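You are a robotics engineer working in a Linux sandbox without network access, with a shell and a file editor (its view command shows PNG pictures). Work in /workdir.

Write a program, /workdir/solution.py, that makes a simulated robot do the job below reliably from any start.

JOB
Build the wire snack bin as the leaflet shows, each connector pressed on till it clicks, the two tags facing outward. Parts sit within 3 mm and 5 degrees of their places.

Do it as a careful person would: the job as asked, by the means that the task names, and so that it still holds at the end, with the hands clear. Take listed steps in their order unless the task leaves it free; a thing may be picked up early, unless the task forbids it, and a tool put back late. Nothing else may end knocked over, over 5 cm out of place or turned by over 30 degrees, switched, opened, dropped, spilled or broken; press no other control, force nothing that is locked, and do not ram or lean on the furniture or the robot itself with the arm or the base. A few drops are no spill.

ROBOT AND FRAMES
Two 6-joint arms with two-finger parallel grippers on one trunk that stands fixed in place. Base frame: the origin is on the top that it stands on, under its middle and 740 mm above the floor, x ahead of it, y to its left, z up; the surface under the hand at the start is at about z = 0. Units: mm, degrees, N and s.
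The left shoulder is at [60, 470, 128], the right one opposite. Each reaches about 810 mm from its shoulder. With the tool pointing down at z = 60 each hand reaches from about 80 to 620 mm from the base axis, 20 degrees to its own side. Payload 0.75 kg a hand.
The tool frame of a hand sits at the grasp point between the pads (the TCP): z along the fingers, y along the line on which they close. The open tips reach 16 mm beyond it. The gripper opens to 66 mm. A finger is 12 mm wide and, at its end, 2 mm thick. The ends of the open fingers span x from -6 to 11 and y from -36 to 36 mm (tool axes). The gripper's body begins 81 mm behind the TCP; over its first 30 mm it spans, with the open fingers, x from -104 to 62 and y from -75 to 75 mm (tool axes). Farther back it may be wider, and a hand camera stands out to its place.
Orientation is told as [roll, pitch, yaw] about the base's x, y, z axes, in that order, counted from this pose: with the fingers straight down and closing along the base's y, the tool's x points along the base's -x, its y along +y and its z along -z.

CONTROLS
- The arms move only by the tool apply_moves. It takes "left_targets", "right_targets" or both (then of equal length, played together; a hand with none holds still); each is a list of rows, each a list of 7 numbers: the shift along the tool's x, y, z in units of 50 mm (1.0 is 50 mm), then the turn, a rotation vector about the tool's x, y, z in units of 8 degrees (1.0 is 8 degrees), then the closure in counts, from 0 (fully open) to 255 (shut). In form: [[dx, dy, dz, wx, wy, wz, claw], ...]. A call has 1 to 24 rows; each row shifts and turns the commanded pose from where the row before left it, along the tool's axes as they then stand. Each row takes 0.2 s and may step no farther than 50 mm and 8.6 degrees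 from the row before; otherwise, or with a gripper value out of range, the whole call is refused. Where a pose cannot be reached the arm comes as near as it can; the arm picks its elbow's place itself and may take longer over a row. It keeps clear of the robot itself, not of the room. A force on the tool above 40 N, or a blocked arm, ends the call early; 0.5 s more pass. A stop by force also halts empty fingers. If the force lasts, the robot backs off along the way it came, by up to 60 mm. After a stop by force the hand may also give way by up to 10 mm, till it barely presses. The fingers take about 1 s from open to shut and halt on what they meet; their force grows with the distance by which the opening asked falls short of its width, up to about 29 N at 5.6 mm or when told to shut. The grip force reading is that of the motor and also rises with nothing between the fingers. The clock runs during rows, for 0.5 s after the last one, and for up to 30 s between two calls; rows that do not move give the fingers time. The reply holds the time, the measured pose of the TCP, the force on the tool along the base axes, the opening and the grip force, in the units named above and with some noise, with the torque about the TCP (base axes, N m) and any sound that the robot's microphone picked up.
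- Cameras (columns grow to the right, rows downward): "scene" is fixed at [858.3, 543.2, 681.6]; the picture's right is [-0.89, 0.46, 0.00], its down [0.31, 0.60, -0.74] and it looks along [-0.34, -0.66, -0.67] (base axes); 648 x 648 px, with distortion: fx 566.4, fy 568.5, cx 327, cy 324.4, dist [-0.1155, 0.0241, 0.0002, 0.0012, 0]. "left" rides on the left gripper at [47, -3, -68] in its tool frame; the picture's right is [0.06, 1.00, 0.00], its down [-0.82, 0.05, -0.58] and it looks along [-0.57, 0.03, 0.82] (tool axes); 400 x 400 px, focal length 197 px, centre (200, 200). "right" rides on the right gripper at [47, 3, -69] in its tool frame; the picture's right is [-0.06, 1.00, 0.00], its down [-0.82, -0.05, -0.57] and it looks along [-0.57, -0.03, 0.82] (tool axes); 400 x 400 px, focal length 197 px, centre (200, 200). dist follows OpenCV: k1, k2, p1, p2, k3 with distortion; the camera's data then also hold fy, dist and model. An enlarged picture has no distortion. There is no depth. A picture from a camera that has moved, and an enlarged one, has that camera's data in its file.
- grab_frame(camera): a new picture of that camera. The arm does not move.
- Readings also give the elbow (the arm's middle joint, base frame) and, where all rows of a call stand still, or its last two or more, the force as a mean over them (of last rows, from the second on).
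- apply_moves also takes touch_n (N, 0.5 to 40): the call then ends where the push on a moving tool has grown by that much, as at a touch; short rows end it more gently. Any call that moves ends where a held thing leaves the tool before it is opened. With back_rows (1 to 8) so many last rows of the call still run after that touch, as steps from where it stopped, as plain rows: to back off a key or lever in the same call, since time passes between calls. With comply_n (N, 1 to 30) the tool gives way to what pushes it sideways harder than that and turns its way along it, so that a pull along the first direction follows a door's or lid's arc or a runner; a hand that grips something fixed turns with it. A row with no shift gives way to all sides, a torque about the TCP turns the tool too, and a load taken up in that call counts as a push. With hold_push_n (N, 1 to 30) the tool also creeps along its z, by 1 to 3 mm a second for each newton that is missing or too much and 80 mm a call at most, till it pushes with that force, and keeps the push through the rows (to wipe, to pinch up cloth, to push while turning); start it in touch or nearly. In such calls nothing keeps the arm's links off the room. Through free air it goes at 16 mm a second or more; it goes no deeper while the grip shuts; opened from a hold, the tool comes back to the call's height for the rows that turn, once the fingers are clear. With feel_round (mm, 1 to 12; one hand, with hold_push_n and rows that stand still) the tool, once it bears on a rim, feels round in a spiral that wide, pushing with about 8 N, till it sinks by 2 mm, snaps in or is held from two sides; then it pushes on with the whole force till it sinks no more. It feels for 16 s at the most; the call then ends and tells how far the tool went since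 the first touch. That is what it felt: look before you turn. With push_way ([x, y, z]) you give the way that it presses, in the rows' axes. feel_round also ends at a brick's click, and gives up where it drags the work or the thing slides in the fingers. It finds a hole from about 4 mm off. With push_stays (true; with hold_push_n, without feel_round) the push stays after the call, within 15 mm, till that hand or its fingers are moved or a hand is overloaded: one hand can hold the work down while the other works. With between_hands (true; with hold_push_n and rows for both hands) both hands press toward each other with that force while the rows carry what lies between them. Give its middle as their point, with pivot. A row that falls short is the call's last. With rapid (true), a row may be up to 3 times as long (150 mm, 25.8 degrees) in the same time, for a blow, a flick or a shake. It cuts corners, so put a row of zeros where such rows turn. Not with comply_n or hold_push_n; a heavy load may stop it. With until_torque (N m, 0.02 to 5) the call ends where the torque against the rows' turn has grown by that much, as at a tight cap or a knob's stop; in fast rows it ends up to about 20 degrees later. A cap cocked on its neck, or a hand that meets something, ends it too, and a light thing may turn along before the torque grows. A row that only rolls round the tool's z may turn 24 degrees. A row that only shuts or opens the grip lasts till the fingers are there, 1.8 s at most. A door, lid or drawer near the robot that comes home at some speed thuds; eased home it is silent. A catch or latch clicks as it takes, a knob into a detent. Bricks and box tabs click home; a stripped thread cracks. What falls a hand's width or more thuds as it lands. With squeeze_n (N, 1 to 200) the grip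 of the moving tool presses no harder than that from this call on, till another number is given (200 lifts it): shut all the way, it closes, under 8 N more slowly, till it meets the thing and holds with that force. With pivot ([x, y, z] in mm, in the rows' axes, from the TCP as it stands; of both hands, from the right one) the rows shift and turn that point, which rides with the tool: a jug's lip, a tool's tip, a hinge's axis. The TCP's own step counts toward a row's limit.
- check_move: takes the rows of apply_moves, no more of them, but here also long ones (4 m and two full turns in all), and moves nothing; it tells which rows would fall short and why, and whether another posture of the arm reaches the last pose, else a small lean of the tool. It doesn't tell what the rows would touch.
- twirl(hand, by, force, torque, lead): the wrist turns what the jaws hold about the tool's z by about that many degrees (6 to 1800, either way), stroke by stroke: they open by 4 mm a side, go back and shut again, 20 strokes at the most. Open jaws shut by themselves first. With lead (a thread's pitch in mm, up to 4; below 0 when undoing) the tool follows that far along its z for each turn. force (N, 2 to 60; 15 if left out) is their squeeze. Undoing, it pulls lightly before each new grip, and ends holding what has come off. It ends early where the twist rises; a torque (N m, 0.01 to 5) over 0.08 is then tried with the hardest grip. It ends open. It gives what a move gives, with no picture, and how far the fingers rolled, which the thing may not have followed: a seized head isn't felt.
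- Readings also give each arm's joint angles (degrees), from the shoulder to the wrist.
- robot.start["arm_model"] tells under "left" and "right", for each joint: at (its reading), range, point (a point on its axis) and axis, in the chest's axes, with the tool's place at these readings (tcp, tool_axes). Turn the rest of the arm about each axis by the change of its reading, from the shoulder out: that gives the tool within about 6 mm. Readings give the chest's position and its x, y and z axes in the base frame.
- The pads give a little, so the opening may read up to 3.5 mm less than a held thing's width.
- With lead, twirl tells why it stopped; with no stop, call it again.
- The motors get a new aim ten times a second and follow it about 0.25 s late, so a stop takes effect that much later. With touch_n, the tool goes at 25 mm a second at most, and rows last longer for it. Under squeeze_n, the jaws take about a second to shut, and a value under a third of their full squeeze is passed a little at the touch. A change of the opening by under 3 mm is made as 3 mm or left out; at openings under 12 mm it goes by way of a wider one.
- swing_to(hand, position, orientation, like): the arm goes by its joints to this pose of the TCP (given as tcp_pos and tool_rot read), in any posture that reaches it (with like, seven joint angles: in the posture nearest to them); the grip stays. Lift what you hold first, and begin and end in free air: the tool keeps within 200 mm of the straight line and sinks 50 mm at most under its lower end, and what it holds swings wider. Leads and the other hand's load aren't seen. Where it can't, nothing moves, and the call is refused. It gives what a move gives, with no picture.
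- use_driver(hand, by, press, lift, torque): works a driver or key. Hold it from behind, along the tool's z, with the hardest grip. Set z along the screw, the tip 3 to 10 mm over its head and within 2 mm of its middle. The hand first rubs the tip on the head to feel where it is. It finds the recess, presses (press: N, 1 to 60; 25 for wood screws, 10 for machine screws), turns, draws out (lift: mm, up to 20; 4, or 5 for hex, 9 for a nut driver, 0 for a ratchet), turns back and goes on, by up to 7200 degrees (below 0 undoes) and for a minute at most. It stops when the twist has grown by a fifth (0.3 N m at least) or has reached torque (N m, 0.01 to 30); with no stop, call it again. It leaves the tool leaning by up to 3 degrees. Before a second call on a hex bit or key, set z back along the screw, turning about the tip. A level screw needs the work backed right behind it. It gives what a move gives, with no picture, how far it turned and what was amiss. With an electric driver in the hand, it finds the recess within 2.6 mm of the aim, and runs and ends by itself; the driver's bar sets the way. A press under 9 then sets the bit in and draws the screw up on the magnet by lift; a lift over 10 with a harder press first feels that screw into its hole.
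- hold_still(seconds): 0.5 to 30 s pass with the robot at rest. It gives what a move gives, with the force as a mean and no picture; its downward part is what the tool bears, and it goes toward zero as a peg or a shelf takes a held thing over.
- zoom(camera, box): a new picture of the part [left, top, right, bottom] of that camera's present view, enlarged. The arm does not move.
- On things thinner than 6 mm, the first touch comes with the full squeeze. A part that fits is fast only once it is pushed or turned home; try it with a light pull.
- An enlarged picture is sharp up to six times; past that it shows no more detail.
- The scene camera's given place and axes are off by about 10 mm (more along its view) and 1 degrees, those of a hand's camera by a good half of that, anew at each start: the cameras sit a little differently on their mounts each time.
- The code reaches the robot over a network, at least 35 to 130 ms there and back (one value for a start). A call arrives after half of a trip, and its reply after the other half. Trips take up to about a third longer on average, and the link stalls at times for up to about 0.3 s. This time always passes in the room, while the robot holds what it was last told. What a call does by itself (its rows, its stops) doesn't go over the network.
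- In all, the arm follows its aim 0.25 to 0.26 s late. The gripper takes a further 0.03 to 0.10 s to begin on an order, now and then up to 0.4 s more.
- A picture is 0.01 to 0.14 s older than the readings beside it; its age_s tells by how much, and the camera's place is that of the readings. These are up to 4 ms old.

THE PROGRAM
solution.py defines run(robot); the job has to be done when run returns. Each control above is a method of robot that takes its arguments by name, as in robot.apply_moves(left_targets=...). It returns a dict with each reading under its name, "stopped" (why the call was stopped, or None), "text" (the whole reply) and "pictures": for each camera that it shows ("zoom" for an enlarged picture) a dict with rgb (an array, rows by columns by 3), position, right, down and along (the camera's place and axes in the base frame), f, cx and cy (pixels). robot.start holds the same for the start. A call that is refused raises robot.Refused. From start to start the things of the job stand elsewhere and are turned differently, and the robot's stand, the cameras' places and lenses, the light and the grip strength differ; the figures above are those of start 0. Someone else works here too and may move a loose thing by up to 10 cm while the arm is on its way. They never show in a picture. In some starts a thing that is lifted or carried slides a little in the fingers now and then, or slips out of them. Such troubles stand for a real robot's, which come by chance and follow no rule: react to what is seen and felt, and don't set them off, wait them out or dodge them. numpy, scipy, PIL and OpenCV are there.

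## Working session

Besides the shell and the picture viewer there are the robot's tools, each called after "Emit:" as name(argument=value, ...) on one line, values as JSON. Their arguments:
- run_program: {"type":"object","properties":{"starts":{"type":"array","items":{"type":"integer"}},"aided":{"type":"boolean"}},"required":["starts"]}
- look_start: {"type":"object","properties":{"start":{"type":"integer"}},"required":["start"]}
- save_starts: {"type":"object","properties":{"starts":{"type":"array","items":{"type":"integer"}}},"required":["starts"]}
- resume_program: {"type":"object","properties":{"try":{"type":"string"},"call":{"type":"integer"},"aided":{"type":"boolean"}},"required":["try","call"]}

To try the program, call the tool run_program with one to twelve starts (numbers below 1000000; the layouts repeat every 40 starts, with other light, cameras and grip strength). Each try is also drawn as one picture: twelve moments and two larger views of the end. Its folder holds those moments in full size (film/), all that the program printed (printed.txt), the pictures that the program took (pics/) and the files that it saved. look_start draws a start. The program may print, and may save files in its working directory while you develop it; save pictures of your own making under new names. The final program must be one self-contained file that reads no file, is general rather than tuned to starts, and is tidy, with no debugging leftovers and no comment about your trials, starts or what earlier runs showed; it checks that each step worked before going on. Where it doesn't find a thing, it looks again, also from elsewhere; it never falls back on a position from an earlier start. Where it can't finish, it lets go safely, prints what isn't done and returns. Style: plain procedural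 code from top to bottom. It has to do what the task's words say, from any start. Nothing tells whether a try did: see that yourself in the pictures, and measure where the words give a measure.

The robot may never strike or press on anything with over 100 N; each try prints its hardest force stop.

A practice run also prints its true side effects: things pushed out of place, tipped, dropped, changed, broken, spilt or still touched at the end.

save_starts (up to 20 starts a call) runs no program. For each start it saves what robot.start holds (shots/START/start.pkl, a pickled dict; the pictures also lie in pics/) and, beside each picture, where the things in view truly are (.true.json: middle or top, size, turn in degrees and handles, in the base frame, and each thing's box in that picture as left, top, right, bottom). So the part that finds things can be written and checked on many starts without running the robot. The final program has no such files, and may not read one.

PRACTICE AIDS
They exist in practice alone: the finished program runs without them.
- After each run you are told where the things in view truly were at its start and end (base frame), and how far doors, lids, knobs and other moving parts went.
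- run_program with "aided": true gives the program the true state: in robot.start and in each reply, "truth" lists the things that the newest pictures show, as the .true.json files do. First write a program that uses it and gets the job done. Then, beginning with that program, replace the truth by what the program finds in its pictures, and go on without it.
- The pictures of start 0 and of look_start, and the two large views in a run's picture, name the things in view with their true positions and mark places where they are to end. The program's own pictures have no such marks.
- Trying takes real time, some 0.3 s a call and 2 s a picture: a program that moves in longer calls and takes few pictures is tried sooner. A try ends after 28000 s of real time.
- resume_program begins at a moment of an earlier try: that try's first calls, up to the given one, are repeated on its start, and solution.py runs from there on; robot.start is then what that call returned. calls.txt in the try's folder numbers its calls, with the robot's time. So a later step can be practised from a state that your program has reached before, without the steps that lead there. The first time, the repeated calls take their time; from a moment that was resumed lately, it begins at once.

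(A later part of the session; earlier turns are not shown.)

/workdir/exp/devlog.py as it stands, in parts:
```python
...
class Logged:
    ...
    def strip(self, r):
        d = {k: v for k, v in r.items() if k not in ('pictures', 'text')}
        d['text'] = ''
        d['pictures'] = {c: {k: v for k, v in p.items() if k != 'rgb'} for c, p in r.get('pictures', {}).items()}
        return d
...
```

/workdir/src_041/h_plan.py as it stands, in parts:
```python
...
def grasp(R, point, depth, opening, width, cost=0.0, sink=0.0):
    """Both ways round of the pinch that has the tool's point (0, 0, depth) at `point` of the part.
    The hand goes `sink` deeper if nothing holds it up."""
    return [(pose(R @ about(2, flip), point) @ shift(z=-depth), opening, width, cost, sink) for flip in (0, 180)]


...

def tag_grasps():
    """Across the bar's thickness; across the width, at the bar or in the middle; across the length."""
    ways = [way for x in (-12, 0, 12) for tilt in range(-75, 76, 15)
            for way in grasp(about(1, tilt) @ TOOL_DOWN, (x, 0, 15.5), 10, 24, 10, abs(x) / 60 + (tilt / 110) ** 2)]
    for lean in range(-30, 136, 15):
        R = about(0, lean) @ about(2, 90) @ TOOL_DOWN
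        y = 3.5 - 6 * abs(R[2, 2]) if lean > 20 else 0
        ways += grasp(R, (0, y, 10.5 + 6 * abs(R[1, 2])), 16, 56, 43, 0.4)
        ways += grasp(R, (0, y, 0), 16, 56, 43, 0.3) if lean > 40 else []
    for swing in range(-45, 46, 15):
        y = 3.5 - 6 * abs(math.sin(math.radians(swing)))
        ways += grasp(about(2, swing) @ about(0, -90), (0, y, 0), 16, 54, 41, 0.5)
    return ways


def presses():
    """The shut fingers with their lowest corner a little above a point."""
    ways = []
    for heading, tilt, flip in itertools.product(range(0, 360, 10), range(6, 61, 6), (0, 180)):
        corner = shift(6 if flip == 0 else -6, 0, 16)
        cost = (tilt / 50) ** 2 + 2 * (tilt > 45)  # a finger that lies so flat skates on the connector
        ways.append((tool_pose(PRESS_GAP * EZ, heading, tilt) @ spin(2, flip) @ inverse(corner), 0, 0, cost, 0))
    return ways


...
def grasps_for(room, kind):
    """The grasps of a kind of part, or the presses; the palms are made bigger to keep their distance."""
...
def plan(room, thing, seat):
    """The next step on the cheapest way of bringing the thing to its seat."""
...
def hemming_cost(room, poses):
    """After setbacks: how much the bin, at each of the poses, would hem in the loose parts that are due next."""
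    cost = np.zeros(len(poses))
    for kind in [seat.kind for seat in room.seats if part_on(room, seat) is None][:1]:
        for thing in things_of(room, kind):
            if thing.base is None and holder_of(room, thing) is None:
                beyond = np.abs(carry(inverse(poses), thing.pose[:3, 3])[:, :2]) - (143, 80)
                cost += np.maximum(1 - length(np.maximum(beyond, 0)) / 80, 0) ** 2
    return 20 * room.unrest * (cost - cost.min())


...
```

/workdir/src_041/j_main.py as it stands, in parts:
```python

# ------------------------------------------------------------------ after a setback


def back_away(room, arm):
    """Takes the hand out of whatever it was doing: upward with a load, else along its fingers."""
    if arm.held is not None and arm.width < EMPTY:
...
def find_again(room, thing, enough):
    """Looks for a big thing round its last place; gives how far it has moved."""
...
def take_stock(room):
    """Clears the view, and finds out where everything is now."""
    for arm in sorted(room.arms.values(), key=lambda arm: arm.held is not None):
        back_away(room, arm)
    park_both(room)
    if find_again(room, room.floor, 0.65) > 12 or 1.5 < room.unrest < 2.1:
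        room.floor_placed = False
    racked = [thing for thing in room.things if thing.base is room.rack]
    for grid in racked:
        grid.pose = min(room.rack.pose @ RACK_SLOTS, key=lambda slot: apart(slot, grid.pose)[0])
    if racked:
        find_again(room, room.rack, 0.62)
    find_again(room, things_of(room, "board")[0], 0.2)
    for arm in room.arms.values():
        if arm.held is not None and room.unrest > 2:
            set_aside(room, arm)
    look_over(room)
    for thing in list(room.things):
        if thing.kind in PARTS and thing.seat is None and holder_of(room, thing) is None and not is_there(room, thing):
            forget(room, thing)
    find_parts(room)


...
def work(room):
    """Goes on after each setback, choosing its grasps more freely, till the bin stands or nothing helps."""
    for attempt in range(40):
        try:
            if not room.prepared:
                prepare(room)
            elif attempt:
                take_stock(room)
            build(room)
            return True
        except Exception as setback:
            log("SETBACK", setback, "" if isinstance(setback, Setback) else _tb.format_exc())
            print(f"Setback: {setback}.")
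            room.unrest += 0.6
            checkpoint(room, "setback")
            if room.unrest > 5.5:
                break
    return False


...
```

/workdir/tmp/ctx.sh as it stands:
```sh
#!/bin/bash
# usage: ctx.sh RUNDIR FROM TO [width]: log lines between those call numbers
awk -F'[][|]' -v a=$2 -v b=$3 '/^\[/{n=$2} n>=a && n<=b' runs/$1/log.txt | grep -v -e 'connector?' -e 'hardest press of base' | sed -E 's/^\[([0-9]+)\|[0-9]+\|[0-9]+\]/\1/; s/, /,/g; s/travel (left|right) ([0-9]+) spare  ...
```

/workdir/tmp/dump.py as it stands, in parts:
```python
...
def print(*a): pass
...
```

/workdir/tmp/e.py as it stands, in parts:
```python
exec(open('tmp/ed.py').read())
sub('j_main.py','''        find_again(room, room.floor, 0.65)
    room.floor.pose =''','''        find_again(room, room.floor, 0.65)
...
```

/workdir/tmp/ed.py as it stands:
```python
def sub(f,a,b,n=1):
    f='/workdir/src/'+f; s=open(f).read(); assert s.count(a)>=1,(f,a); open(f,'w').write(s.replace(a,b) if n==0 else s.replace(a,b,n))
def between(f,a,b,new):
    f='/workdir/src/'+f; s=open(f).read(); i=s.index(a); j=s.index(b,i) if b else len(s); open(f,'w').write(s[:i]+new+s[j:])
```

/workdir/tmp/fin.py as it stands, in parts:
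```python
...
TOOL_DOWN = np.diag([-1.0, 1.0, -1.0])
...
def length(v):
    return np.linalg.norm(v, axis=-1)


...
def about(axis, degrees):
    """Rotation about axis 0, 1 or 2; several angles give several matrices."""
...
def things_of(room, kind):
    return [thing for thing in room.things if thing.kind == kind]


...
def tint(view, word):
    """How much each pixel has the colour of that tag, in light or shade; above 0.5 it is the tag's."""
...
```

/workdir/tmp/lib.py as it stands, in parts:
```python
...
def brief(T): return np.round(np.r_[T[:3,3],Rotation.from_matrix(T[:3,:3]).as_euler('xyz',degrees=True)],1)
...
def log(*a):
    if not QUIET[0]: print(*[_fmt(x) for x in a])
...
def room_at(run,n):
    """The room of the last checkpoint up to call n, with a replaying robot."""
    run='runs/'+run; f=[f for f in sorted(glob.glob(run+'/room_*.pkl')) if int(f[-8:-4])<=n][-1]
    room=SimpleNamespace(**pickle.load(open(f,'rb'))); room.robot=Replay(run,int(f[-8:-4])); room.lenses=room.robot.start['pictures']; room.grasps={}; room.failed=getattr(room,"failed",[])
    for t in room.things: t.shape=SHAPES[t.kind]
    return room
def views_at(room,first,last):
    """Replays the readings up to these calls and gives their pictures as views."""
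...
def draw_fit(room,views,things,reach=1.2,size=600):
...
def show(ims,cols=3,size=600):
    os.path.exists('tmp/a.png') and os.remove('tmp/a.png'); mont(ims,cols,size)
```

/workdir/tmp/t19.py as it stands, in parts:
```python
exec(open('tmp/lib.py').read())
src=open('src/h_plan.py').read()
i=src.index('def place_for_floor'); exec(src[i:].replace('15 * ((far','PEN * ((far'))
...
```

```bash
cd /workdir && python3 - <<'E'
exec(open('tmp/ed.py').read())
between('h_plan.py','def tag_grasps():','def presses():','''def tag_grasps():
    """Across the bar's thickness; across the width, at the bar or in the middle; across the length, which from
    behind is that of the short leg."""
    ways = [way for x in (-12, 0, 12) for tilt in range(-75, 76, 15)
            for way in grasp(about(1, tilt) @ TOOL_DOWN, (x, 0, 15.5), 10, 24, 10, abs(x) / 60 + (tilt / 110) ** 2)]
    for lean in range(-135, 136, 15):
        R = about(0, lean) @ about(2, 90) @ TOOL_DOWN
        y = np.sign(lean) * (3.5 - 6 * abs(R[2, 2])) if abs(lean) > 20 else 0
        ways += grasp(R, (0, y, 10.5 + 6 * abs(R[1, 2])), 16, 56, 43, 0.4)
        ways += grasp(R, (0, y, 0), 16, 56, 43, 0.3) if abs(lean) > 40 else []
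    for swing in range(-45, 46, 15):
        y = 3.5 - 6 * abs(math.sin(math.radians(swing)))
        ways += grasp(about(2, swing) @ about(0, -90), (0, y, 0), 16, 54, 41, 0.5)
        ways += grasp(about(2, swing) @ about(0, 90), (0, 3 - y, 7.5), 16, 40, 26, 0.9)
    return ways


''')
sub('h_plan.py','cost += np.maximum(1 - length(np.maximum(beyond, 0)) / 80, 0) ** 2','cost += np.maximum(1 - length(np.maximum(beyond, 0)) / 100, 0) ** 2')
sub('j_main.py','''    if find_again(room, room.floor, 0.65) > 12 or 1.5 < room.unrest < 2.1:
''','''    if find_again(room, room.floor, 0.65) > 12 or round(room.unrest / UNREST_STEP) % 3 == 0:
''')
sub('j_main.py','room.unrest += 0.6','room.unrest += UNREST_STEP')
sub('j_main.py','''# ------------------------------------------------------------------ after a setback

''','''# ------------------------------------------------------------------ after a setback

UNREST_STEP = 0.6

''')
sub('j_main.py','''    """Clears the view, and finds out where everything is now."""''','''    """Clears the view, and finds out where everything is now. Every third setback in a row reopens the question of
    where the bin should stand."""''')
E
sed -n 1,10p src/j_main.py; cat > tmp/p1.py <<'E'
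exec(open('tmp/lib.py').read())
for n in (1539,1633,1710):
    room=room_at('041_start105',n); room.unrest=0.6; room.failed=[]
    tag=[t for t in things_of(room,'tag') if t.word=='salty'][0]; seat=[s for s in room.seats if s.word=='salty'][0]
    t=time.time(); g=grasps_for(room,'tag'); print(len(g.pose),time.time()-t,brief(tag.pose))
    try: plan(room,tag,seat)
    except Setback as e: print(e)
    print(time.time()-t)
E
python3 -u tmp/p1.py | cut -c1-420
```

```text
# ------------------------------------------------------------------ after a setback

UNREST_STEP = 0.6


def back_away(room, arm):
    """Takes the hand out of whatever it was doing: upward with a load, else along its fingers."""
    if arm.held is not None and arm.width < EMPTY:
        forget(room, arm.held)
160 1.2586309909820557 [436.4 139.2   1.2  86.4   0.3 114.7]
plan tag cost 8.5 of 206 [[436.4, 139.2, 6.4, 86.4, 0.3, 114.7], ['left', 134, [11.3, 15.1, 7.5, 90.0, 0.0, -45.0]], ['right', 122, [0.0, -13.5, -4.1, 0.0, 75.0, 90.0]], ['left', 35, [2.6, 0.0, 25.2, 180.0, 15.0, 0.0]], [413.6, 97.2, 114.2, 0.1, 0.1, -170.5]]
1.4692537784576416
160 1.1345765590667725 [433.9 137.9   0.8  87.1   0.4 114.8]
plan tag cost 9.0 of 254 [[433.9, 137.9, 6.0, 87.1, 0.4, 114.8], ['left', 134, [11.3, 15.1, 7.5, 90.0, 0.0, -45.0]], ['right', 122, [0.0, -13.5, -4.1, 0.0, 75.0, 90.0]], ['left', 36, [5.0, 0.0, 24.2, 180.0, -30.0, 180.0]], [424.4, 69.8, 113.7, -0.0, 0.1, 177.5]]
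1.4321925640106201
160 1.1328353881835938 [415.3 122.9   1.9  86.6   1.1  95.5]
plan tag cost 7.97 of 254 [[415.3, 122.9, 6.4, 86.6, 1.1, 95.5], ['left', 134, [11.3, 15.1, 7.5, 90.0, 0.0, -45.0]], ['right', 122, [0.0, -13.5, -4.1, 0.0, 75.0, 90.0]], ['left', 37, [5.0, 0.0, 24.2, 180.0, 30.0, 0.0]], [424.3, 69.7, 113.9, -0.1, 0.0, 177.5]]
1.3625259399414062
```

```bash
cd /workdir && grep -n "SETBACK" runs/041_start60/log.txt runs/041_start100/log.txt runs/041_start101/log.txt runs/041_start104/log.txt runs/041_start106/log.txt runs/041_start108/log.txt | cut -c10-130; grep -B4 "SETBACK the floor is not" runs/041_start104/log.txt runs/041_start108/log.txt | cut -c10-230
```

```text
start60/log.txt:225:[286|845|97] SETBACK the grid does not go onto its seat 
start60/log.txt:321:[465|1246|114] SETBACK the grid is not where it should be 
start60/log.txt:348:[492|1334|121] SETBACK the grid has turned in the fingers 
start60/log.txt:540:[844|2193|152] SETBACK the connector is not where it should be 
start60/log.txt:620:[958|2414|168] SETBACK the left arm was stopped: stopped in row 5 (left hand): the held thing left th
start60/log.txt:770:[1202|2864|193] SETBACK the connector is not where it should be 
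start60/log.txt:927:[1382|3207|247] SETBACK the tag is not where it should be 
start60/log.txt:941:[1395|3249|252] SETBACK the tag is not where it should be 
start60/log.txt:955:[1409|3297|258] SETBACK the tag is not where it should be 
start60/log.txt:970:[1423|3346|264] SETBACK the tag is not where it should be 
start100/log.txt:641:[1224|2834|145] SETBACK the tag does not go onto its seat 
start100/log.txt:676:[1279|2950|162] SETBACK the left hand meets something 
start101/log.txt:347:[621|1504|80] SETBACK the connector is not where it should be 
start104/log.txt:87:[76|362|46] SETBACK the floor is not where it should be 
start104/log.txt:657:[1249|2824|137] SETBACK the connector does not go onto its seat 
start106/log.txt:368:[646|1565|80] SETBACK the connector is not where it should be 
start108/log.txt:684:[1264|2812|200] SETBACK the floor is not where it should be 
start108/log.txt:708:[1328|2943|204] SETBACK the floor is not where it should be 
start104/log.txt-[71|336|46] floor place 12.33 [35.5, -6.4, -0.0, 0.0, -0.0, 24.0] [446.9, 40.9, -0.0, -0.1, -0.0, -179.5]
start104/log.txt-[71|336|46] STEP slide right [334.9, 12.5, 24.6, 179.9, 15.1, -158.5]
start104/log.txt-[71|336|46] travel right 2 spare 10.91 goal [64.8, 34.3, 71.5, -11.4, 63.6, 47.5] [324.1, 8.1, 68.0, 179.9, 15.1, -158.5]
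start104/log.txt-[76|362|46]   seen floor 789 0.41 [480.3, 17.1, 0.3, 0.1, 0.1, 156.6] ['off', [24.3, -57.9, -9.7], 'yaw', 156.6, 156.0, 'tilt', 0.18, 0]
start104/log.txt:[76|362|46] SETBACK the floor is not where it should be 

start108/log.txt-[1253|2786|200]   twist -3 3.85
start108/log.txt-[1256|2795|200]   twist -6 4.12
start108/log.txt-[1260|2807|200]   twist 6 3.95
start108/log.txt-[1264|2812|200]   seen floor 802 0.52 [423.8, -46.3, -0.7, 0.0, -0.2, -70.9] ['off', [-3.2, -5.3, -10.7], 'yaw', -70.93, -72.0, 'tilt', 0.18, 0]
start108/log.txt:[1264|2812|200] SETBACK the floor is not where it should be 

start108/log.txt-[1315|2912|203]   twist -3 3.78
start108/log.txt-[1319|2924|203]   twist -6 3.95
start108/log.txt-[1324|2938|203]   twist 6 3.83
start108/log.txt-[1328|2943|204]   seen floor 731 0.47 [414.8, -41.1, -0.4, 0.2, -0.2, -74.7] ['off', [-2.2, -3.1, -10.4], 'yaw', -74.66, -76.0, 'tilt', 0.28, 0]
start108/log.txt:[1328|2943|204] SETBACK the floor is not where it should be 
```

```bash
cd /workdir && tmp/ctx.sh 041_start108 1195 1400 200 | grep -v "match\|flips\|vantage\|travel\|search\|CHECK\|tag?" | head -60; echo; tmp/ctx.sh 041_start60 1372 1445 230 | grep -v "flips\|vantage\|travel\|search\|CHECK" | head -40
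```

```text
1195   push 10 [0.1,0.1,9.2] [-0.8,-0.4,-0.8]
1196   push 14 [0.9,0.9,13.8] [-1.0,0.4,-0.4]
1197   push 17 [0.9,0.9,15.9] [-0.5,0.9,-0.2]
1198   push 20 [0.5,0.8,19.8] [-0.4,0.8,-0.1]
1199   TEXT apply_moves ['heard: snap']
1199   push 23 [1.5,2.5,25.0] [-0.3,0.3,0.8]
1207   inspected connector True [599.2,219.0,18.8,-0.2,-0.1,32.6] ['off',[0.2,-7.0,-0.2],'yaw',32.55,-147.0,'tilt',0.2,0]
1207 plan connector cost 8.45 of 132 [[599.2,219.0,18.8,-0.2,-0.1,32.6],['left',245,[2.2,8.2,8.3,180.0,58.0,75.0]],[445.9,92.2,121.9,-0.1,0.0,21.0]]
1207 STEP pick connector left
1211   seen connector 176 0.88 [598.9,219.2,19.1,-0.7,-0.0,32.6] ['off',[-0.1,-6.8,0.1],'yaw',32.61,-147.0,'tilt',0.66,0]
1211   farther connector 3 -0.35
1217   shut 35.1 for 34.8 [-1.3,0.5,0.7]
1220 plan connector cost 4.2 of 131 [['left',245,[2.0,7.3,7.6,180.0,58.0,75.0]],[445.9,92.2,121.9,-0.1,0.0,21.0]]
1220 STEP fit connector left
1225   seen floor 786 0.94 [431.9,-46.4,-0.4,-0.1,0.1,-69.1] ['off',[-3.1,-4.4,-10.4],'yaw',-69.12,-68.0,'tilt',0.12,0]
1225   trials 1 [[74.5,173,0.93]] grip change [0.2,0.9,-0.1,1.3,-0.8,-0.6] [[0.1,-0.0,-0.1],[3.0,-5.0,0.3],[0.5,-0.2,-2.0]]
1225   seen connector 173 0.93 [428.8,121.9,159.1,1.4,-1.0,20.3] ['off',[-1.2,-4.1,-0.9],'yaw',20.29,-159.0,'tilt',1.7,1]
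1230   seen floor 844 0.95 [431.6,-45.9,-0.3,-0.0,0.1,-69.2] ['off',[-3.4,-3.9,-10.3],'yaw',-69.21,-68.0,'tilt',0.12,0]
1230   trials 1 [[66.5,165,0.9]] grip change [-0.1,0.1,-0.1,0.2,0.3,-0.1] [[0.1,-0.0,-0.0],[3.1,-5.3,0.7],[0.4,-0.3,-0.4]]
1230   seen connector 165 0.9 [446.2,92.4,138.2,0.4,0.3,20.7] ['off',[-1.8,-3.6,-0.8],'yaw',20.68,-158.0,'tilt',0.48,1]
1239   twist 0 3.96
1244   twist 0 3.87
1249   twist 3 4.08
1253   twist -3 3.85
1256   twist -6 4.12
1260   twist 6 3.95
1264   seen floor 802 0.52 [423.8,-46.3,-0.7,0.0,-0.2,-70.9] ['off',[-3.2,-5.3,-10.7],'yaw',-70.93,-72.0,'tilt',0.18,0]
1264 SETBACK the floor is not where it should be 
1274 plan connector cost 5.19 of 119 [['left',245,[1.8,6.5,7.6,-179.8,59.6,75.8]],[447.7,95.3,122.6,0.1,0.3,17.4]]
1274 STEP fit connector left
1279   seen floor 755 0.92 [423.6,-42.8,-0.3,-0.2,0.1,-72.7] ['off',[-2.4,-3.8,-10.3],'yaw',-72.68,-72.0,'tilt',0.17,0]
1279   trials 1 [[72.0,178,0.9]] grip change [0.1,-0.0,-0.1,-0.4,0.2,0.2] [[0.0,-0.0,-0.0],[2.2,-3.2,-0.1],[0.2,0.3,-1.1]]
1279   seen connector 178 0.9 [430.3,124.1,158.8,-0.1,0.1,17.1] ['off',[-0.7,-3.9,-1.2],'yaw',17.11,-162.0,'tilt',0.18,1]
1286   seen floor 802 0.96 [423.6,-42.6,-0.5,-0.1,0.1,-72.7] ['off',[-2.4,-3.6,-10.5],'yaw',-72.72,-72.0,'tilt',0.13,0]
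1286   trials 1 [[69.0,168,0.91]] grip change [-0.0,-0.0,0.2,0.3,0.0,0.1] [[0.1,-0.0,-0.0],[2.7,-3.6,0.8],[0.1,0.1,-0.9]]
1286   seen connector 168 0.91 [445.9,94.5,136.7,0.3,0.1,17.4] ['off',[-1.1,-3.5,-1.3],'yaw',17.42,-162.0,'tilt',0.34,1]
1300   twist 0 4.07
1305   twist 0 3.97
1310   twist 3 3.86
1315   twist -3 3.78
1319   twist -6 3.95
1324   twist 6 3.83
1328   seen floor 731 0.47 [414.8,-41.1,-0.4,0.2,-0.2,-74.7] ['off',[-2.2,-3.1,-10.4],'yaw',-74.66,-76.0,'tilt',0.28,0]
1328 SETBACK the floor is not where it should be 
1338 plan connector cost 5.75 of 125 [['left',245,[1.8,6.5,7.6,179.9,59.4,75.2]],[446.8,101.4,122.1,0.0,0.3,13.1]]
1338 STEP fit connector left
1343   seen floor 799 0.9 [412.9,-34.5,-0.3,-0.1,0.1,-77.0] ['off',[-3.1,-3.5,-10.3],'yaw',-76.98,-76.0,'tilt',0.13,0]
1343   trials 1 [[71.5,179,0.9]] grip change [-0.0,-0.3,-0.0,-1.5,0.5,0.3] [[0.1,-0.0,-0.1],[2.0,-4.0,-1.0],[0.2,0.2,-1.6]]
1343   seen connector 179 0.9 [429.4,131.0,158.7,-1.2,0.4,13.4] ['off',[-0.6,-4.0,-0.3],'yaw',13.4,-166.0,'tilt',1.24,2]
1348   seen floor 820 0.93 [413.1,-34.5,0.0,-0.0,0.0,-77.0] ['off',[-2.9,-3.5,-10.0],'yaw',-76.97,-76.0,'tilt',0.06,0]
1348   trials 1 [[71.0,170,0.92]] grip change [0.0,0.2,-0.0,0.1,-0.2,-0.2] [[0.1,-0.0,-0.0],[4.3,-2.8,-0.6],[0.2,0.0,-1.1]]
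1348   seen connector 170 0.92 [445.5,101.5,137.1,0.4,0.2,12.8] ['off',[-0.5,-4.5,-0.9],'yaw',12.82,-166.0,'tilt',0.45,1]
1351   twist 0 8.92
1357   twist 0 2.94
1361   seen floor 800 0.93 [413.7,-34.9,-0.3,-0.0,0.1,-77.0] ['off',[-2.3,-3.9,-10.3],'yaw',-77.05,-76.0,'tilt',0.13,0]
1361   trials 1 [[71.5,165,0.93]] grip change [-0.1,-0.1,0.1,-0.4,-0.1,-0.3] [[0.1,-0.0,-0.0],[3.9,-3.7,-0.4],[-0.1,-0.0,-0.5]]
1361   seen connector 165 0.93 [446.4,101.1,124.2,-0.6,0.2,12.9] ['off',[-0.6,-3.9,-0.8],'yaw',12.92,-166.0,'tilt',0.66,1]
1361   lowered [-0.6,-0.1,8.3] 0.8
1368   seen floor 870 0.91 [413.6,-35.5,-0.4,-0.0,0.1,-76.9] ['off',[-2.4,-4.5,-10.4],'yaw',-76.91,-76.0,'tilt',0.1,0]
1368   seated connector 211 0.91 [-0.2,0.0,0.7] 0.89 ['off',[-0.8,-4.5,-0.4],'yaw',-77.41,-166.0,'tilt',0.64,0]

1373   shut 42.9 for 43 [-0.3,-0.3,0.8]
1376 plan tag cost 1.88 of 1 [['left',77,[-0.0,-11.3,26.3,180.0,-45.0,90.0]],[459.1,71.1,113.1,0.1,-0.0,-115.3]]
1376 STEP fit tag left
1382   seen floor 929 0.89 [543.5,100.4,0.4,0.0,0.2,-115.2] ['off',[4.5,3.4,-9.6],'yaw',-115.22,-115.0,'tilt',0.16,0]
1382   trials 9 [[114.47,180,0.39],[112.63,179,0.4],[93.14,180,0.39]] grip change [-0.9,-0.1,-1.6,-5.1,1.5,-0.2] [[-0.0,0.0,-0.0],[-0.3,4.3,2.6],[-0.2,0.7,-1.5]]
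1382   seen tag 180 0.39 [435.2,103.7,151.1,-5.4,1.3,-115.6] ['off',[4.2,3.7,-0.9],'yaw',-115.56,-115.0,'tilt',5.58,1]
1382 SETBACK the tag is not where it should be 
1389 plan tag cost 2.59 of 1 [['left',77,[-0.0,-11.3,26.3,180.0,-45.0,90.0]],[461.2,71.5,115.6,0.0,0.5,-115.2]]
1389 STEP fit tag left
1395   seen floor 975 0.93 [543.4,101.0,1.0,-0.0,0.3,-115.1] ['off',[4.4,4.0,-9.0],'yaw',-115.11,-115.0,'tilt',0.26,0]
1395   trials 9 [[109.99,171,0.37],[100.78,175,0.33],[69.6,166,0.3]] grip change [-0.2,1.9,-2.4,2.5,-1.3,0.7] [[0.0,0.0,0.0],[-0.3,2.8,1.9],[-0.4,0.7,-0.6]]
1395   seen tag 171 0.37 [440.8,105.2,153.7,2.4,-0.9,-114.0] ['off',[3.8,3.2,3.7],'yaw',-114.03,-114.0,'tilt',2.59,1]
1395 SETBACK the tag is not where it should be 
1403 plan tag cost 3.68 of 157 [['left',77,[-0.0,-11.3,26.3,180.0,-45.0,90.0]],[461.2,71.5,115.6,0.0,0.5,-115.2]]
1403 STEP fit tag left
1409   seen floor 996 0.92 [543.3,100.7,0.8,-0.0,0.2,-115.2] ['off',[4.3,3.7,-9.2],'yaw',-115.18,-115.0,'tilt',0.23,0]
1409   trials 9 [[112.18,168,0.39],[102.42,175,0.34],[76.89,167,0.34]] grip change [-0.3,1.9,-2.3,2.6,-1.3,0.6] [[0.0,-0.0,-0.0],[-0.2,3.0,2.8],[0.3,0.0,-0.2]]
1409   seen tag 168 0.39 [442.1,106.7,153.7,2.6,-0.9,-114.6] ['off',[4.1,2.7,2.7],'yaw',-114.55,-115.0,'tilt',2.7,1]
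1409 SETBACK the tag is not where it should be 
1417 floor place 1.64 [0.0,0.0,0.0,0.0,0.0,0.0] [544.8,102.4,2.1,0.0,0.5,-115.2]
1417 plan tag cost 4.34 of 157 [['left',77,[-0.0,-11.3,26.3,180.0,-45.0,90.0]],[461.2,71.5,115.6,0.0,0.5,-115.2]]
1417 STEP fit tag left
1423   seen floor 969 0.93 [543.6,100.5,0.8,0.1,0.2,-115.2] ['off',[4.6,3.5,-9.2],'yaw',-115.17,-115.0,'tilt',0.2,0]
1423   trials 9 [[104.54,171,0.38],[92.05,178,0.36],[60.85,167,0.29]] grip change [-0.2,2.0,-2.5,2.4,-1.3,0.6] [[0.0,0.0,0.0],[-0.6,3.5,2.3],[-0.7,0.5,-1.1]]
1423   seen tag 171 0.38 [439.9,104.7,151.7,2.2,-0.9,-114.2] ['off',[3.9,2.7,2.7],'yaw',-114.22,-114.0,'tilt',2.4,1]
1423 SETBACK the tag is not where it should be 
```

```bash
cd /workdir && cat > tmp/p2.py <<'E'
exec(open('tmp/lib.py').read())
room=room_at('041_start60',1382); print(room.robot.at)
room.robot.at=1376
for i in range(1370,1377):
    r=room.robot.L[i][2]
views=views_at(room,1379,1382)
tag=[a.held for a in room.arms.values() if a.held][0]
ims=draw_fit(room,views,[tag],1.2,500)+[cv2.cvtColor((tint(v,tag.word)*255).astype(np.uint8),cv2.COLOR_GRAY2BGR) for v in views]
print([ (v.camera,v.white) for v in views])
show(ims,3,500)
E
python3 -u tmp/p2.py; cat > tmp/st2.py <<'E'
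import glob,re
for f in sorted(glob.glob('runs/0[34]*/log.txt')):
    if f[5:8] not in ('036','039','040','041'): continue
    kind=None; out=[]
    for l in open(f):
        if 'STEP' in l: kind=l.split('STEP')[1].split()
        if kind and kind[:2]==['fit','connector']:
            if ' twist ' in l: out.append(l.split('twist')[1].strip().replace(' ',':'))
            if 'lowered' in l or 'SETBACK' in l:
                if len(out)>2: print(f[5:-8],' '.join(out),l.split(']',1)[1].strip()[:40])
                out=[]
E
python3 tmp/st2.py
```

```text
1382
[('left', array([244.3, 245.7, 253.9], dtype=float32)), ('scene', array([225.6, 212.1, 217. ], dtype=float32)), ('right', array([236.7, 227.2, 227.9], dtype=float32))]
036_start129 0:7.9 0:7.81 3:7.97 -3:8.09 -6:8.2 6:7.84 lowered [-0.5, 0.5, 13.2] 5.93
036_start129 0:8.06 0:8.14 3:8.24 -3:8.08 -6:8.21 6:8.2 lowered [0.3, 0.1, 13.5] 5.84
036_start129 0:8.03 0:8.05 3:7.79 -3:8.04 -6:8.09 6:7.96 lowered [0.1, 0.4, 13.2] 5.85
036_start132 0:8.85 0:8.89 3:8.88 -3:8.95 -6:9.04 6:8.8 lowered [0.7, 0.6, 13.9] 6.74
040_start60 0:4.36 0:3.73 3:4.34 -3:4.93 -6:4.75 6:6.87 SETBACK the floor is not where it should
040_start60 0:3.38 0:3.28 3:4.8 -3:4.23 -6:4.23 6:6.38 SETBACK the floor is not where it should
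040_start60 0:4.06 0:3.94 3:4.08 -3:4.65 -6:4.49 6:6.98 SETBACK the floor is not where it should
041_start100 0:5.31 0:3.97 3:2.14 lowered [-0.1, 1.2, 6.9] 0.72
041_start104 0:3.95 0:4.17 3:-0.19 lowered [0.6, -2.6, 5.6] 1.56
041_start104 0:8.59 0:8.35 3:8.33 -3:5.35 -6:5.73 6:5.08 lowered [-1.1, -2.5, 10.4] 4.32
041_start104 0:8.85 0:8.27 3:0.29 lowered [0.3, -2.7, 5.3] 2.49
041_start108 0:3.96 0:3.87 3:4.08 -3:3.85 -6:4.12 6:3.95 SETBACK the floor is not where it should
041_start108 0:4.07 0:3.97 3:3.86 -3:3.78 -6:3.95 6:3.83 SETBACK the floor is not where it should
```

View /workdir/tmp/a.png

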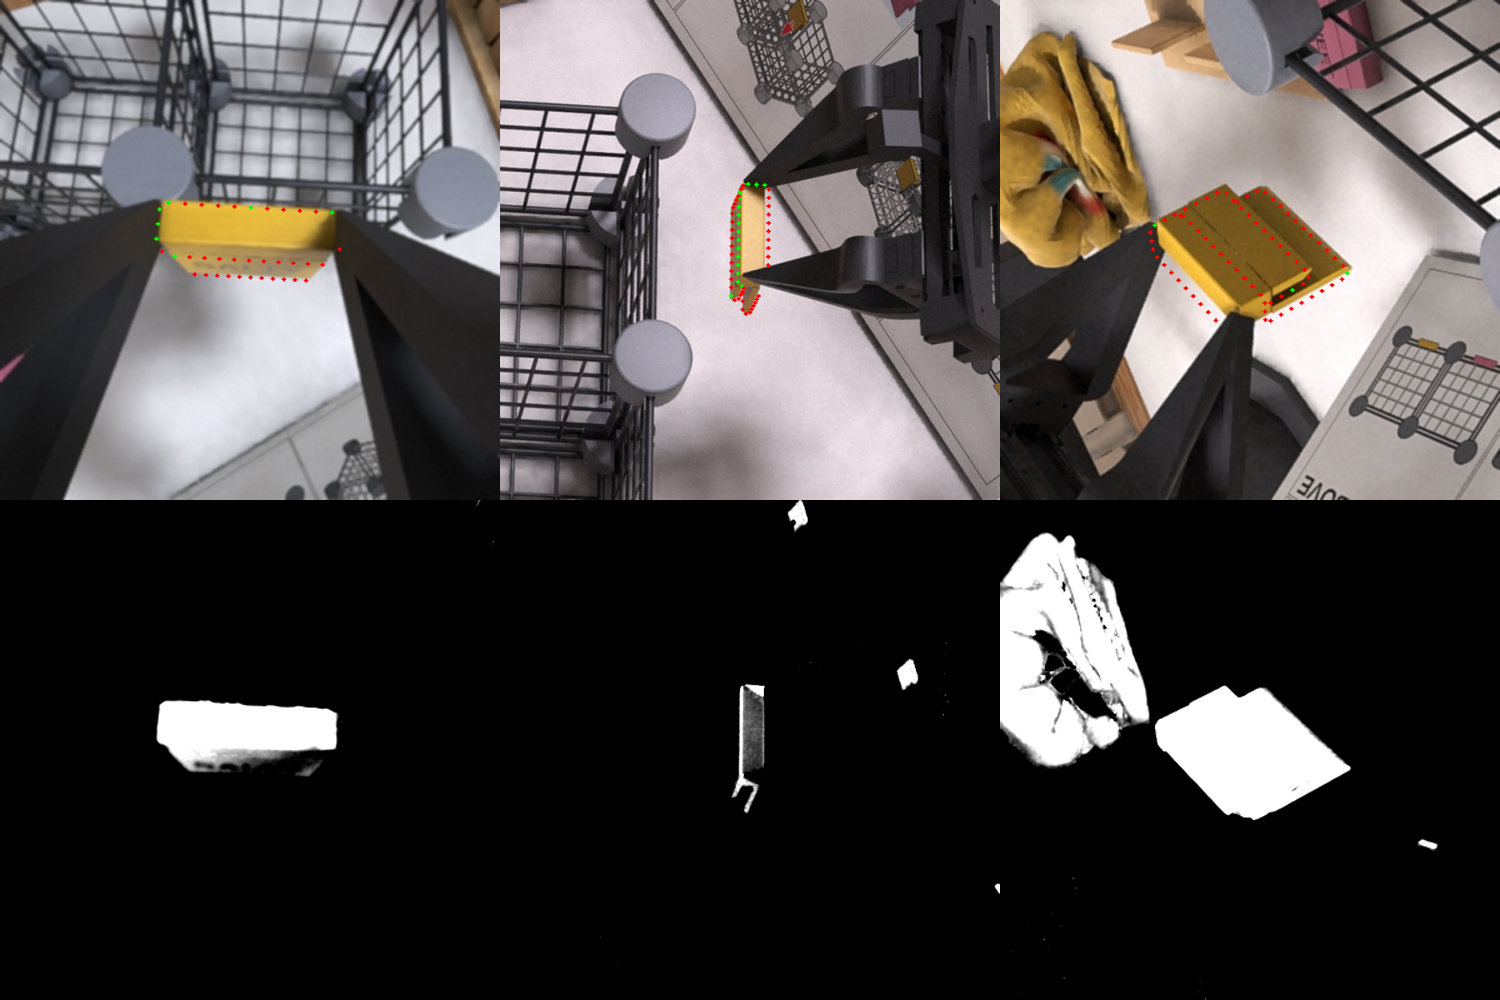

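```bash
cd /workdir && grep -H "seen tag\|seated tag" runs/*/log.txt | awk '{ if ($5<0.47) print }' | sed 's/runs\///; s/\/log.txt:/ /; s/, /,/g' | cut -c1-190 | sort -k6 -n | head -50; grep -h "seen tag\|seated tag" runs/*/log.txt | wc -l
```

```text
041_start60 [1395|3249|252]   seen tag 171 0.37 [440.8,105.2,153.7,2.4,-0.9,-114.0] ['off',[3.8,3.2,3.7],'yaw',-114.03,-114.0,'tilt',2.59,1]
039_start26 [1234|2283|131]   seated tag 118 0.38 [1.2,1.9,-0.1] 4.24 ['off',[-1.7,1.2,-2.6],'yaw',-1.41,-2.0,'tilt',4.68,0]
041_start60 [1423|3346|264]   seen tag 171 0.38 [439.9,104.7,151.7,2.2,-0.9,-114.2] ['off',[3.9,2.7,2.7],'yaw',-114.22,-114.0,'tilt',2.4,1]
040_start65 [1246|2595|123]   seen tag 130 0.39 [396.8,415.9,24.4,68.0,-2.1,-3.2] ['off',[5.8,0.9,3.4],'yaw',-3.23,178.0,'tilt',68.04,46]
041_start60 [1382|3207|247]   seen tag 180 0.39 [435.2,103.7,151.1,-5.4,1.3,-115.6] ['off',[4.2,3.7,-0.9],'yaw',-115.56,-115.0,'tilt',5.58,1]
041_start60 [1409|3297|258]   seen tag 168 0.39 [442.1,106.7,153.7,2.6,-0.9,-114.6] ['off',[4.1,2.7,2.7],'yaw',-114.55,-115.0,'tilt',2.7,1]
032_start98 [1158|2309|127]   seen tag 185 0.4 [412.6,-6.6,156.0,0.7,-0.3,-112.4] ['off',[2.6,-1.6,0.0],'yaw',-112.44,-114.0,'tilt',0.77,0]
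036_start130 [1234|1927|104]   seated tag 140 0.4 [0.2,1.8,-0.2] 5.24 ['off',[0.2,-1.1,-1.9],'yaw',-167.8,-169.0,'tilt',5.12,0]
039_start27 [1351|2696|177]   seated tag 151 0.42 [-0.9,2.2,-0.6] 6.23 ['off',[8.9,-0.5,-3.3],'yaw',-161.09,-161.0,'tilt',6.26,0]
032_start122 [1297|2558|176]   seated tag 120 0.44 [-1.9,0.2,0.8] 2.1 ['off',[3.3,0.9,-1.3],'yaw',147.96,147.0,'tilt',1.98,0]
039_start23 [1377|2587|163]   seated tag 151 0.44 [-1.8,1.5,-0.2] 2.58 ['off',[3.0,-2.9,2.8],'yaw',-167.72,-167.0,'tilt',3.1,0]
040_start61 [1368|2840|145]   seated tag 106 0.44 [-0.9,-0.9,-0.5] 3.24 ['off',[-0.7,0.1,-3.1],'yaw',-89.56,-90.0,'tilt',3.04,0]
041_start100 [1222|2827|145]   seen tag 126 0.44 [461.6,67.2,124.2,1.8,-1.7,-115.8] ['off',[5.6,3.2,-1.8],'yaw',-115.85,-120.0,'tilt',2.5,2]
041_start60 [1535|3586|277]   seen tag 138 0.44 [427.9,94.2,157.4,-2.6,1.7,-114.5] ['off',[4.9,4.2,-1.6],'yaw',-114.5,-115.0,'tilt',3.1,0]
040_start64 [1251|2671|160]   seen tag 143 0.45 [391.2,105.6,133.3,3.6,-1.2,175.8] ['off',[0.2,3.6,-0.7],'yaw',175.77,176.0,'tilt',3.79,4]
040_start68 [1432|2810|203]   seen tag 88 0.45 [391.4,-127.3,112.8,-0.3,0.6,-68.3] ['off',[-3.6,-4.3,-1.2],'yaw',-68.34,-68.0,'tilt',0.65,3]
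041_start100 [1194|2753|138]   seen tag 133 0.45 [458.6,73.7,122.7,2.5,-0.6,-118.1] ['off',[5.6,3.7,-1.3],'yaw',-118.09,-120.0,'tilt',2.61,2]
041_start101 [1279|2825|144]   seated tag 107 0.45 [-0.7,-1.0,0.3] 4.23 ['off',[-1.1,0.4,-3.2],'yaw',-91.89,-93.0,'tilt',3.88,0]
041_start102 [1267|3036|186]   seen tag 168 0.45 [367.5,-11.9,159.1,-3.2,-2.1,-97.4] ['off',[-4.5,2.1,-0.9],'yaw',-97.39,-97.0,'tilt',3.82,0]
041_start108 [1565|3414|239]   seated tag 77 0.45 [-0.8,0.3,-1.0] 2.54 ['off',[-3.1,-5.8,-1.9],'yaw',-78.56,-76.0,'tilt',2.17,0]
032_start98 [1181|2375|136]   seen tag 149 0.46 [439.1,-38.8,122.7,5.5,1.1,-112.6] ['off',[2.1,-1.8,-0.3],'yaw',-112.56,-114.0,'tilt',5.58,5]
036_start129 [1416|2240|145]   seated tag 124 0.46 [-0.5,1.6,-0.4] 3.56 ['off',[1.5,-1.7,-2.5],'yaw',-173.71,-174.0,'tilt',3.26,0]
036_start99 [1399|2167|139]   seen tag 127 0.46 [401.0,-83.8,113.6,11.5,-1.0,-22.1] ['off',[-4.0,6.2,-1.4],'yaw',-22.05,-23.0,'tilt',11.51,0]
039_start27 [1260|2461|166]   seen tag 199 0.46 [464.1,182.8,133.9,0.9,0.0,-161.1] ['off',[9.1,0.8,0.9],'yaw',-161.07,-161.0,'tilt',0.87,4]
040_start136 [1220|2380|115]   seated tag 131 0.46 [-0.5,0.2,-0.8] 0.9 ['off',[2.6,-1.1,-0.8],'yaw',-177.38,-178.0,'tilt',0.71,0]
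040_start64 [1246|2659|156]   seen tag 168 0.46 [391.8,142.4,153.9,-2.0,-1.1,176.4] ['off',[0.8,4.4,-1.1],'yaw',176.42,176.0,'tilt',2.26,2]
041_start102 [1284|3085|193]   seen tag 108 0.46 [410.8,-13.1,111.7,0.1,0.8,-97.3] ['off',[-3.2,1.9,-0.3],'yaw',-97.33,-95.0,'tilt',0.82,1]
1206
```

```bash
cd /workdir && ls && wc -l src/*.py && cat build.sh && ls runs | tail -30
```

```text
build.sh
exp
final.py
pics
runs
shots
solution.py
src
src_019
src_024
src_025
src_025b
src_026
src_027
src_028
src_029
src_030
src_031
src_032
src_032b
src_036
src_039
src_040
src_041
start0
tmp
   219 src/a_geom.py
   187 src/b_parts.py
   175 src/c_arm.py
   367 src/d_see.py
   115 src/e_path.py
   314 src/f_find.py
   135 src/g_survey.py
   317 src/h_plan.py
   397 src/i_act.py
   228 src/j_main.py
  2454 total
#!/bin/bash
# usage: build.sh EXP [RUN CALL]   (with RUN and CALL: embeds that checkpoint for resume_program)
cat src/*.py exp/devlog.py > solution.py
if [ -n "$2" ]; then python3 - "$2" "$3" >> solution.py <<'P'
import sys,base64,zlib,pickle
d=pickle.load(open(f'runs/{sys.argv[1]}/room_{int(sys.argv[2]):04d}.pkl','rb')); d.pop('grasps',None)
print('SAVED = %r'%base64.b64encode(zlib.compress(pickle.dumps(d))).decode())
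P
else echo "SAVED = None" >> solution.py; fi
cat exp/$1.py >> solution.py
python3 -c "import ast;ast.parse(open('solution.py').read())"
039_start24
039_start25
039_start26
039_start27
039_start28
039_start29
040_start136
040_start137
040_start60
040_start61
040_start62
040_start63
040_start64
040_start65
040_start66
040_start67
040_start68
040_start69
041_start100
041_start101
041_start102
041_start103
041_start104
041_start105
041_start106
041_start107
041_start108
041_start109
041_start138
041_start60
```

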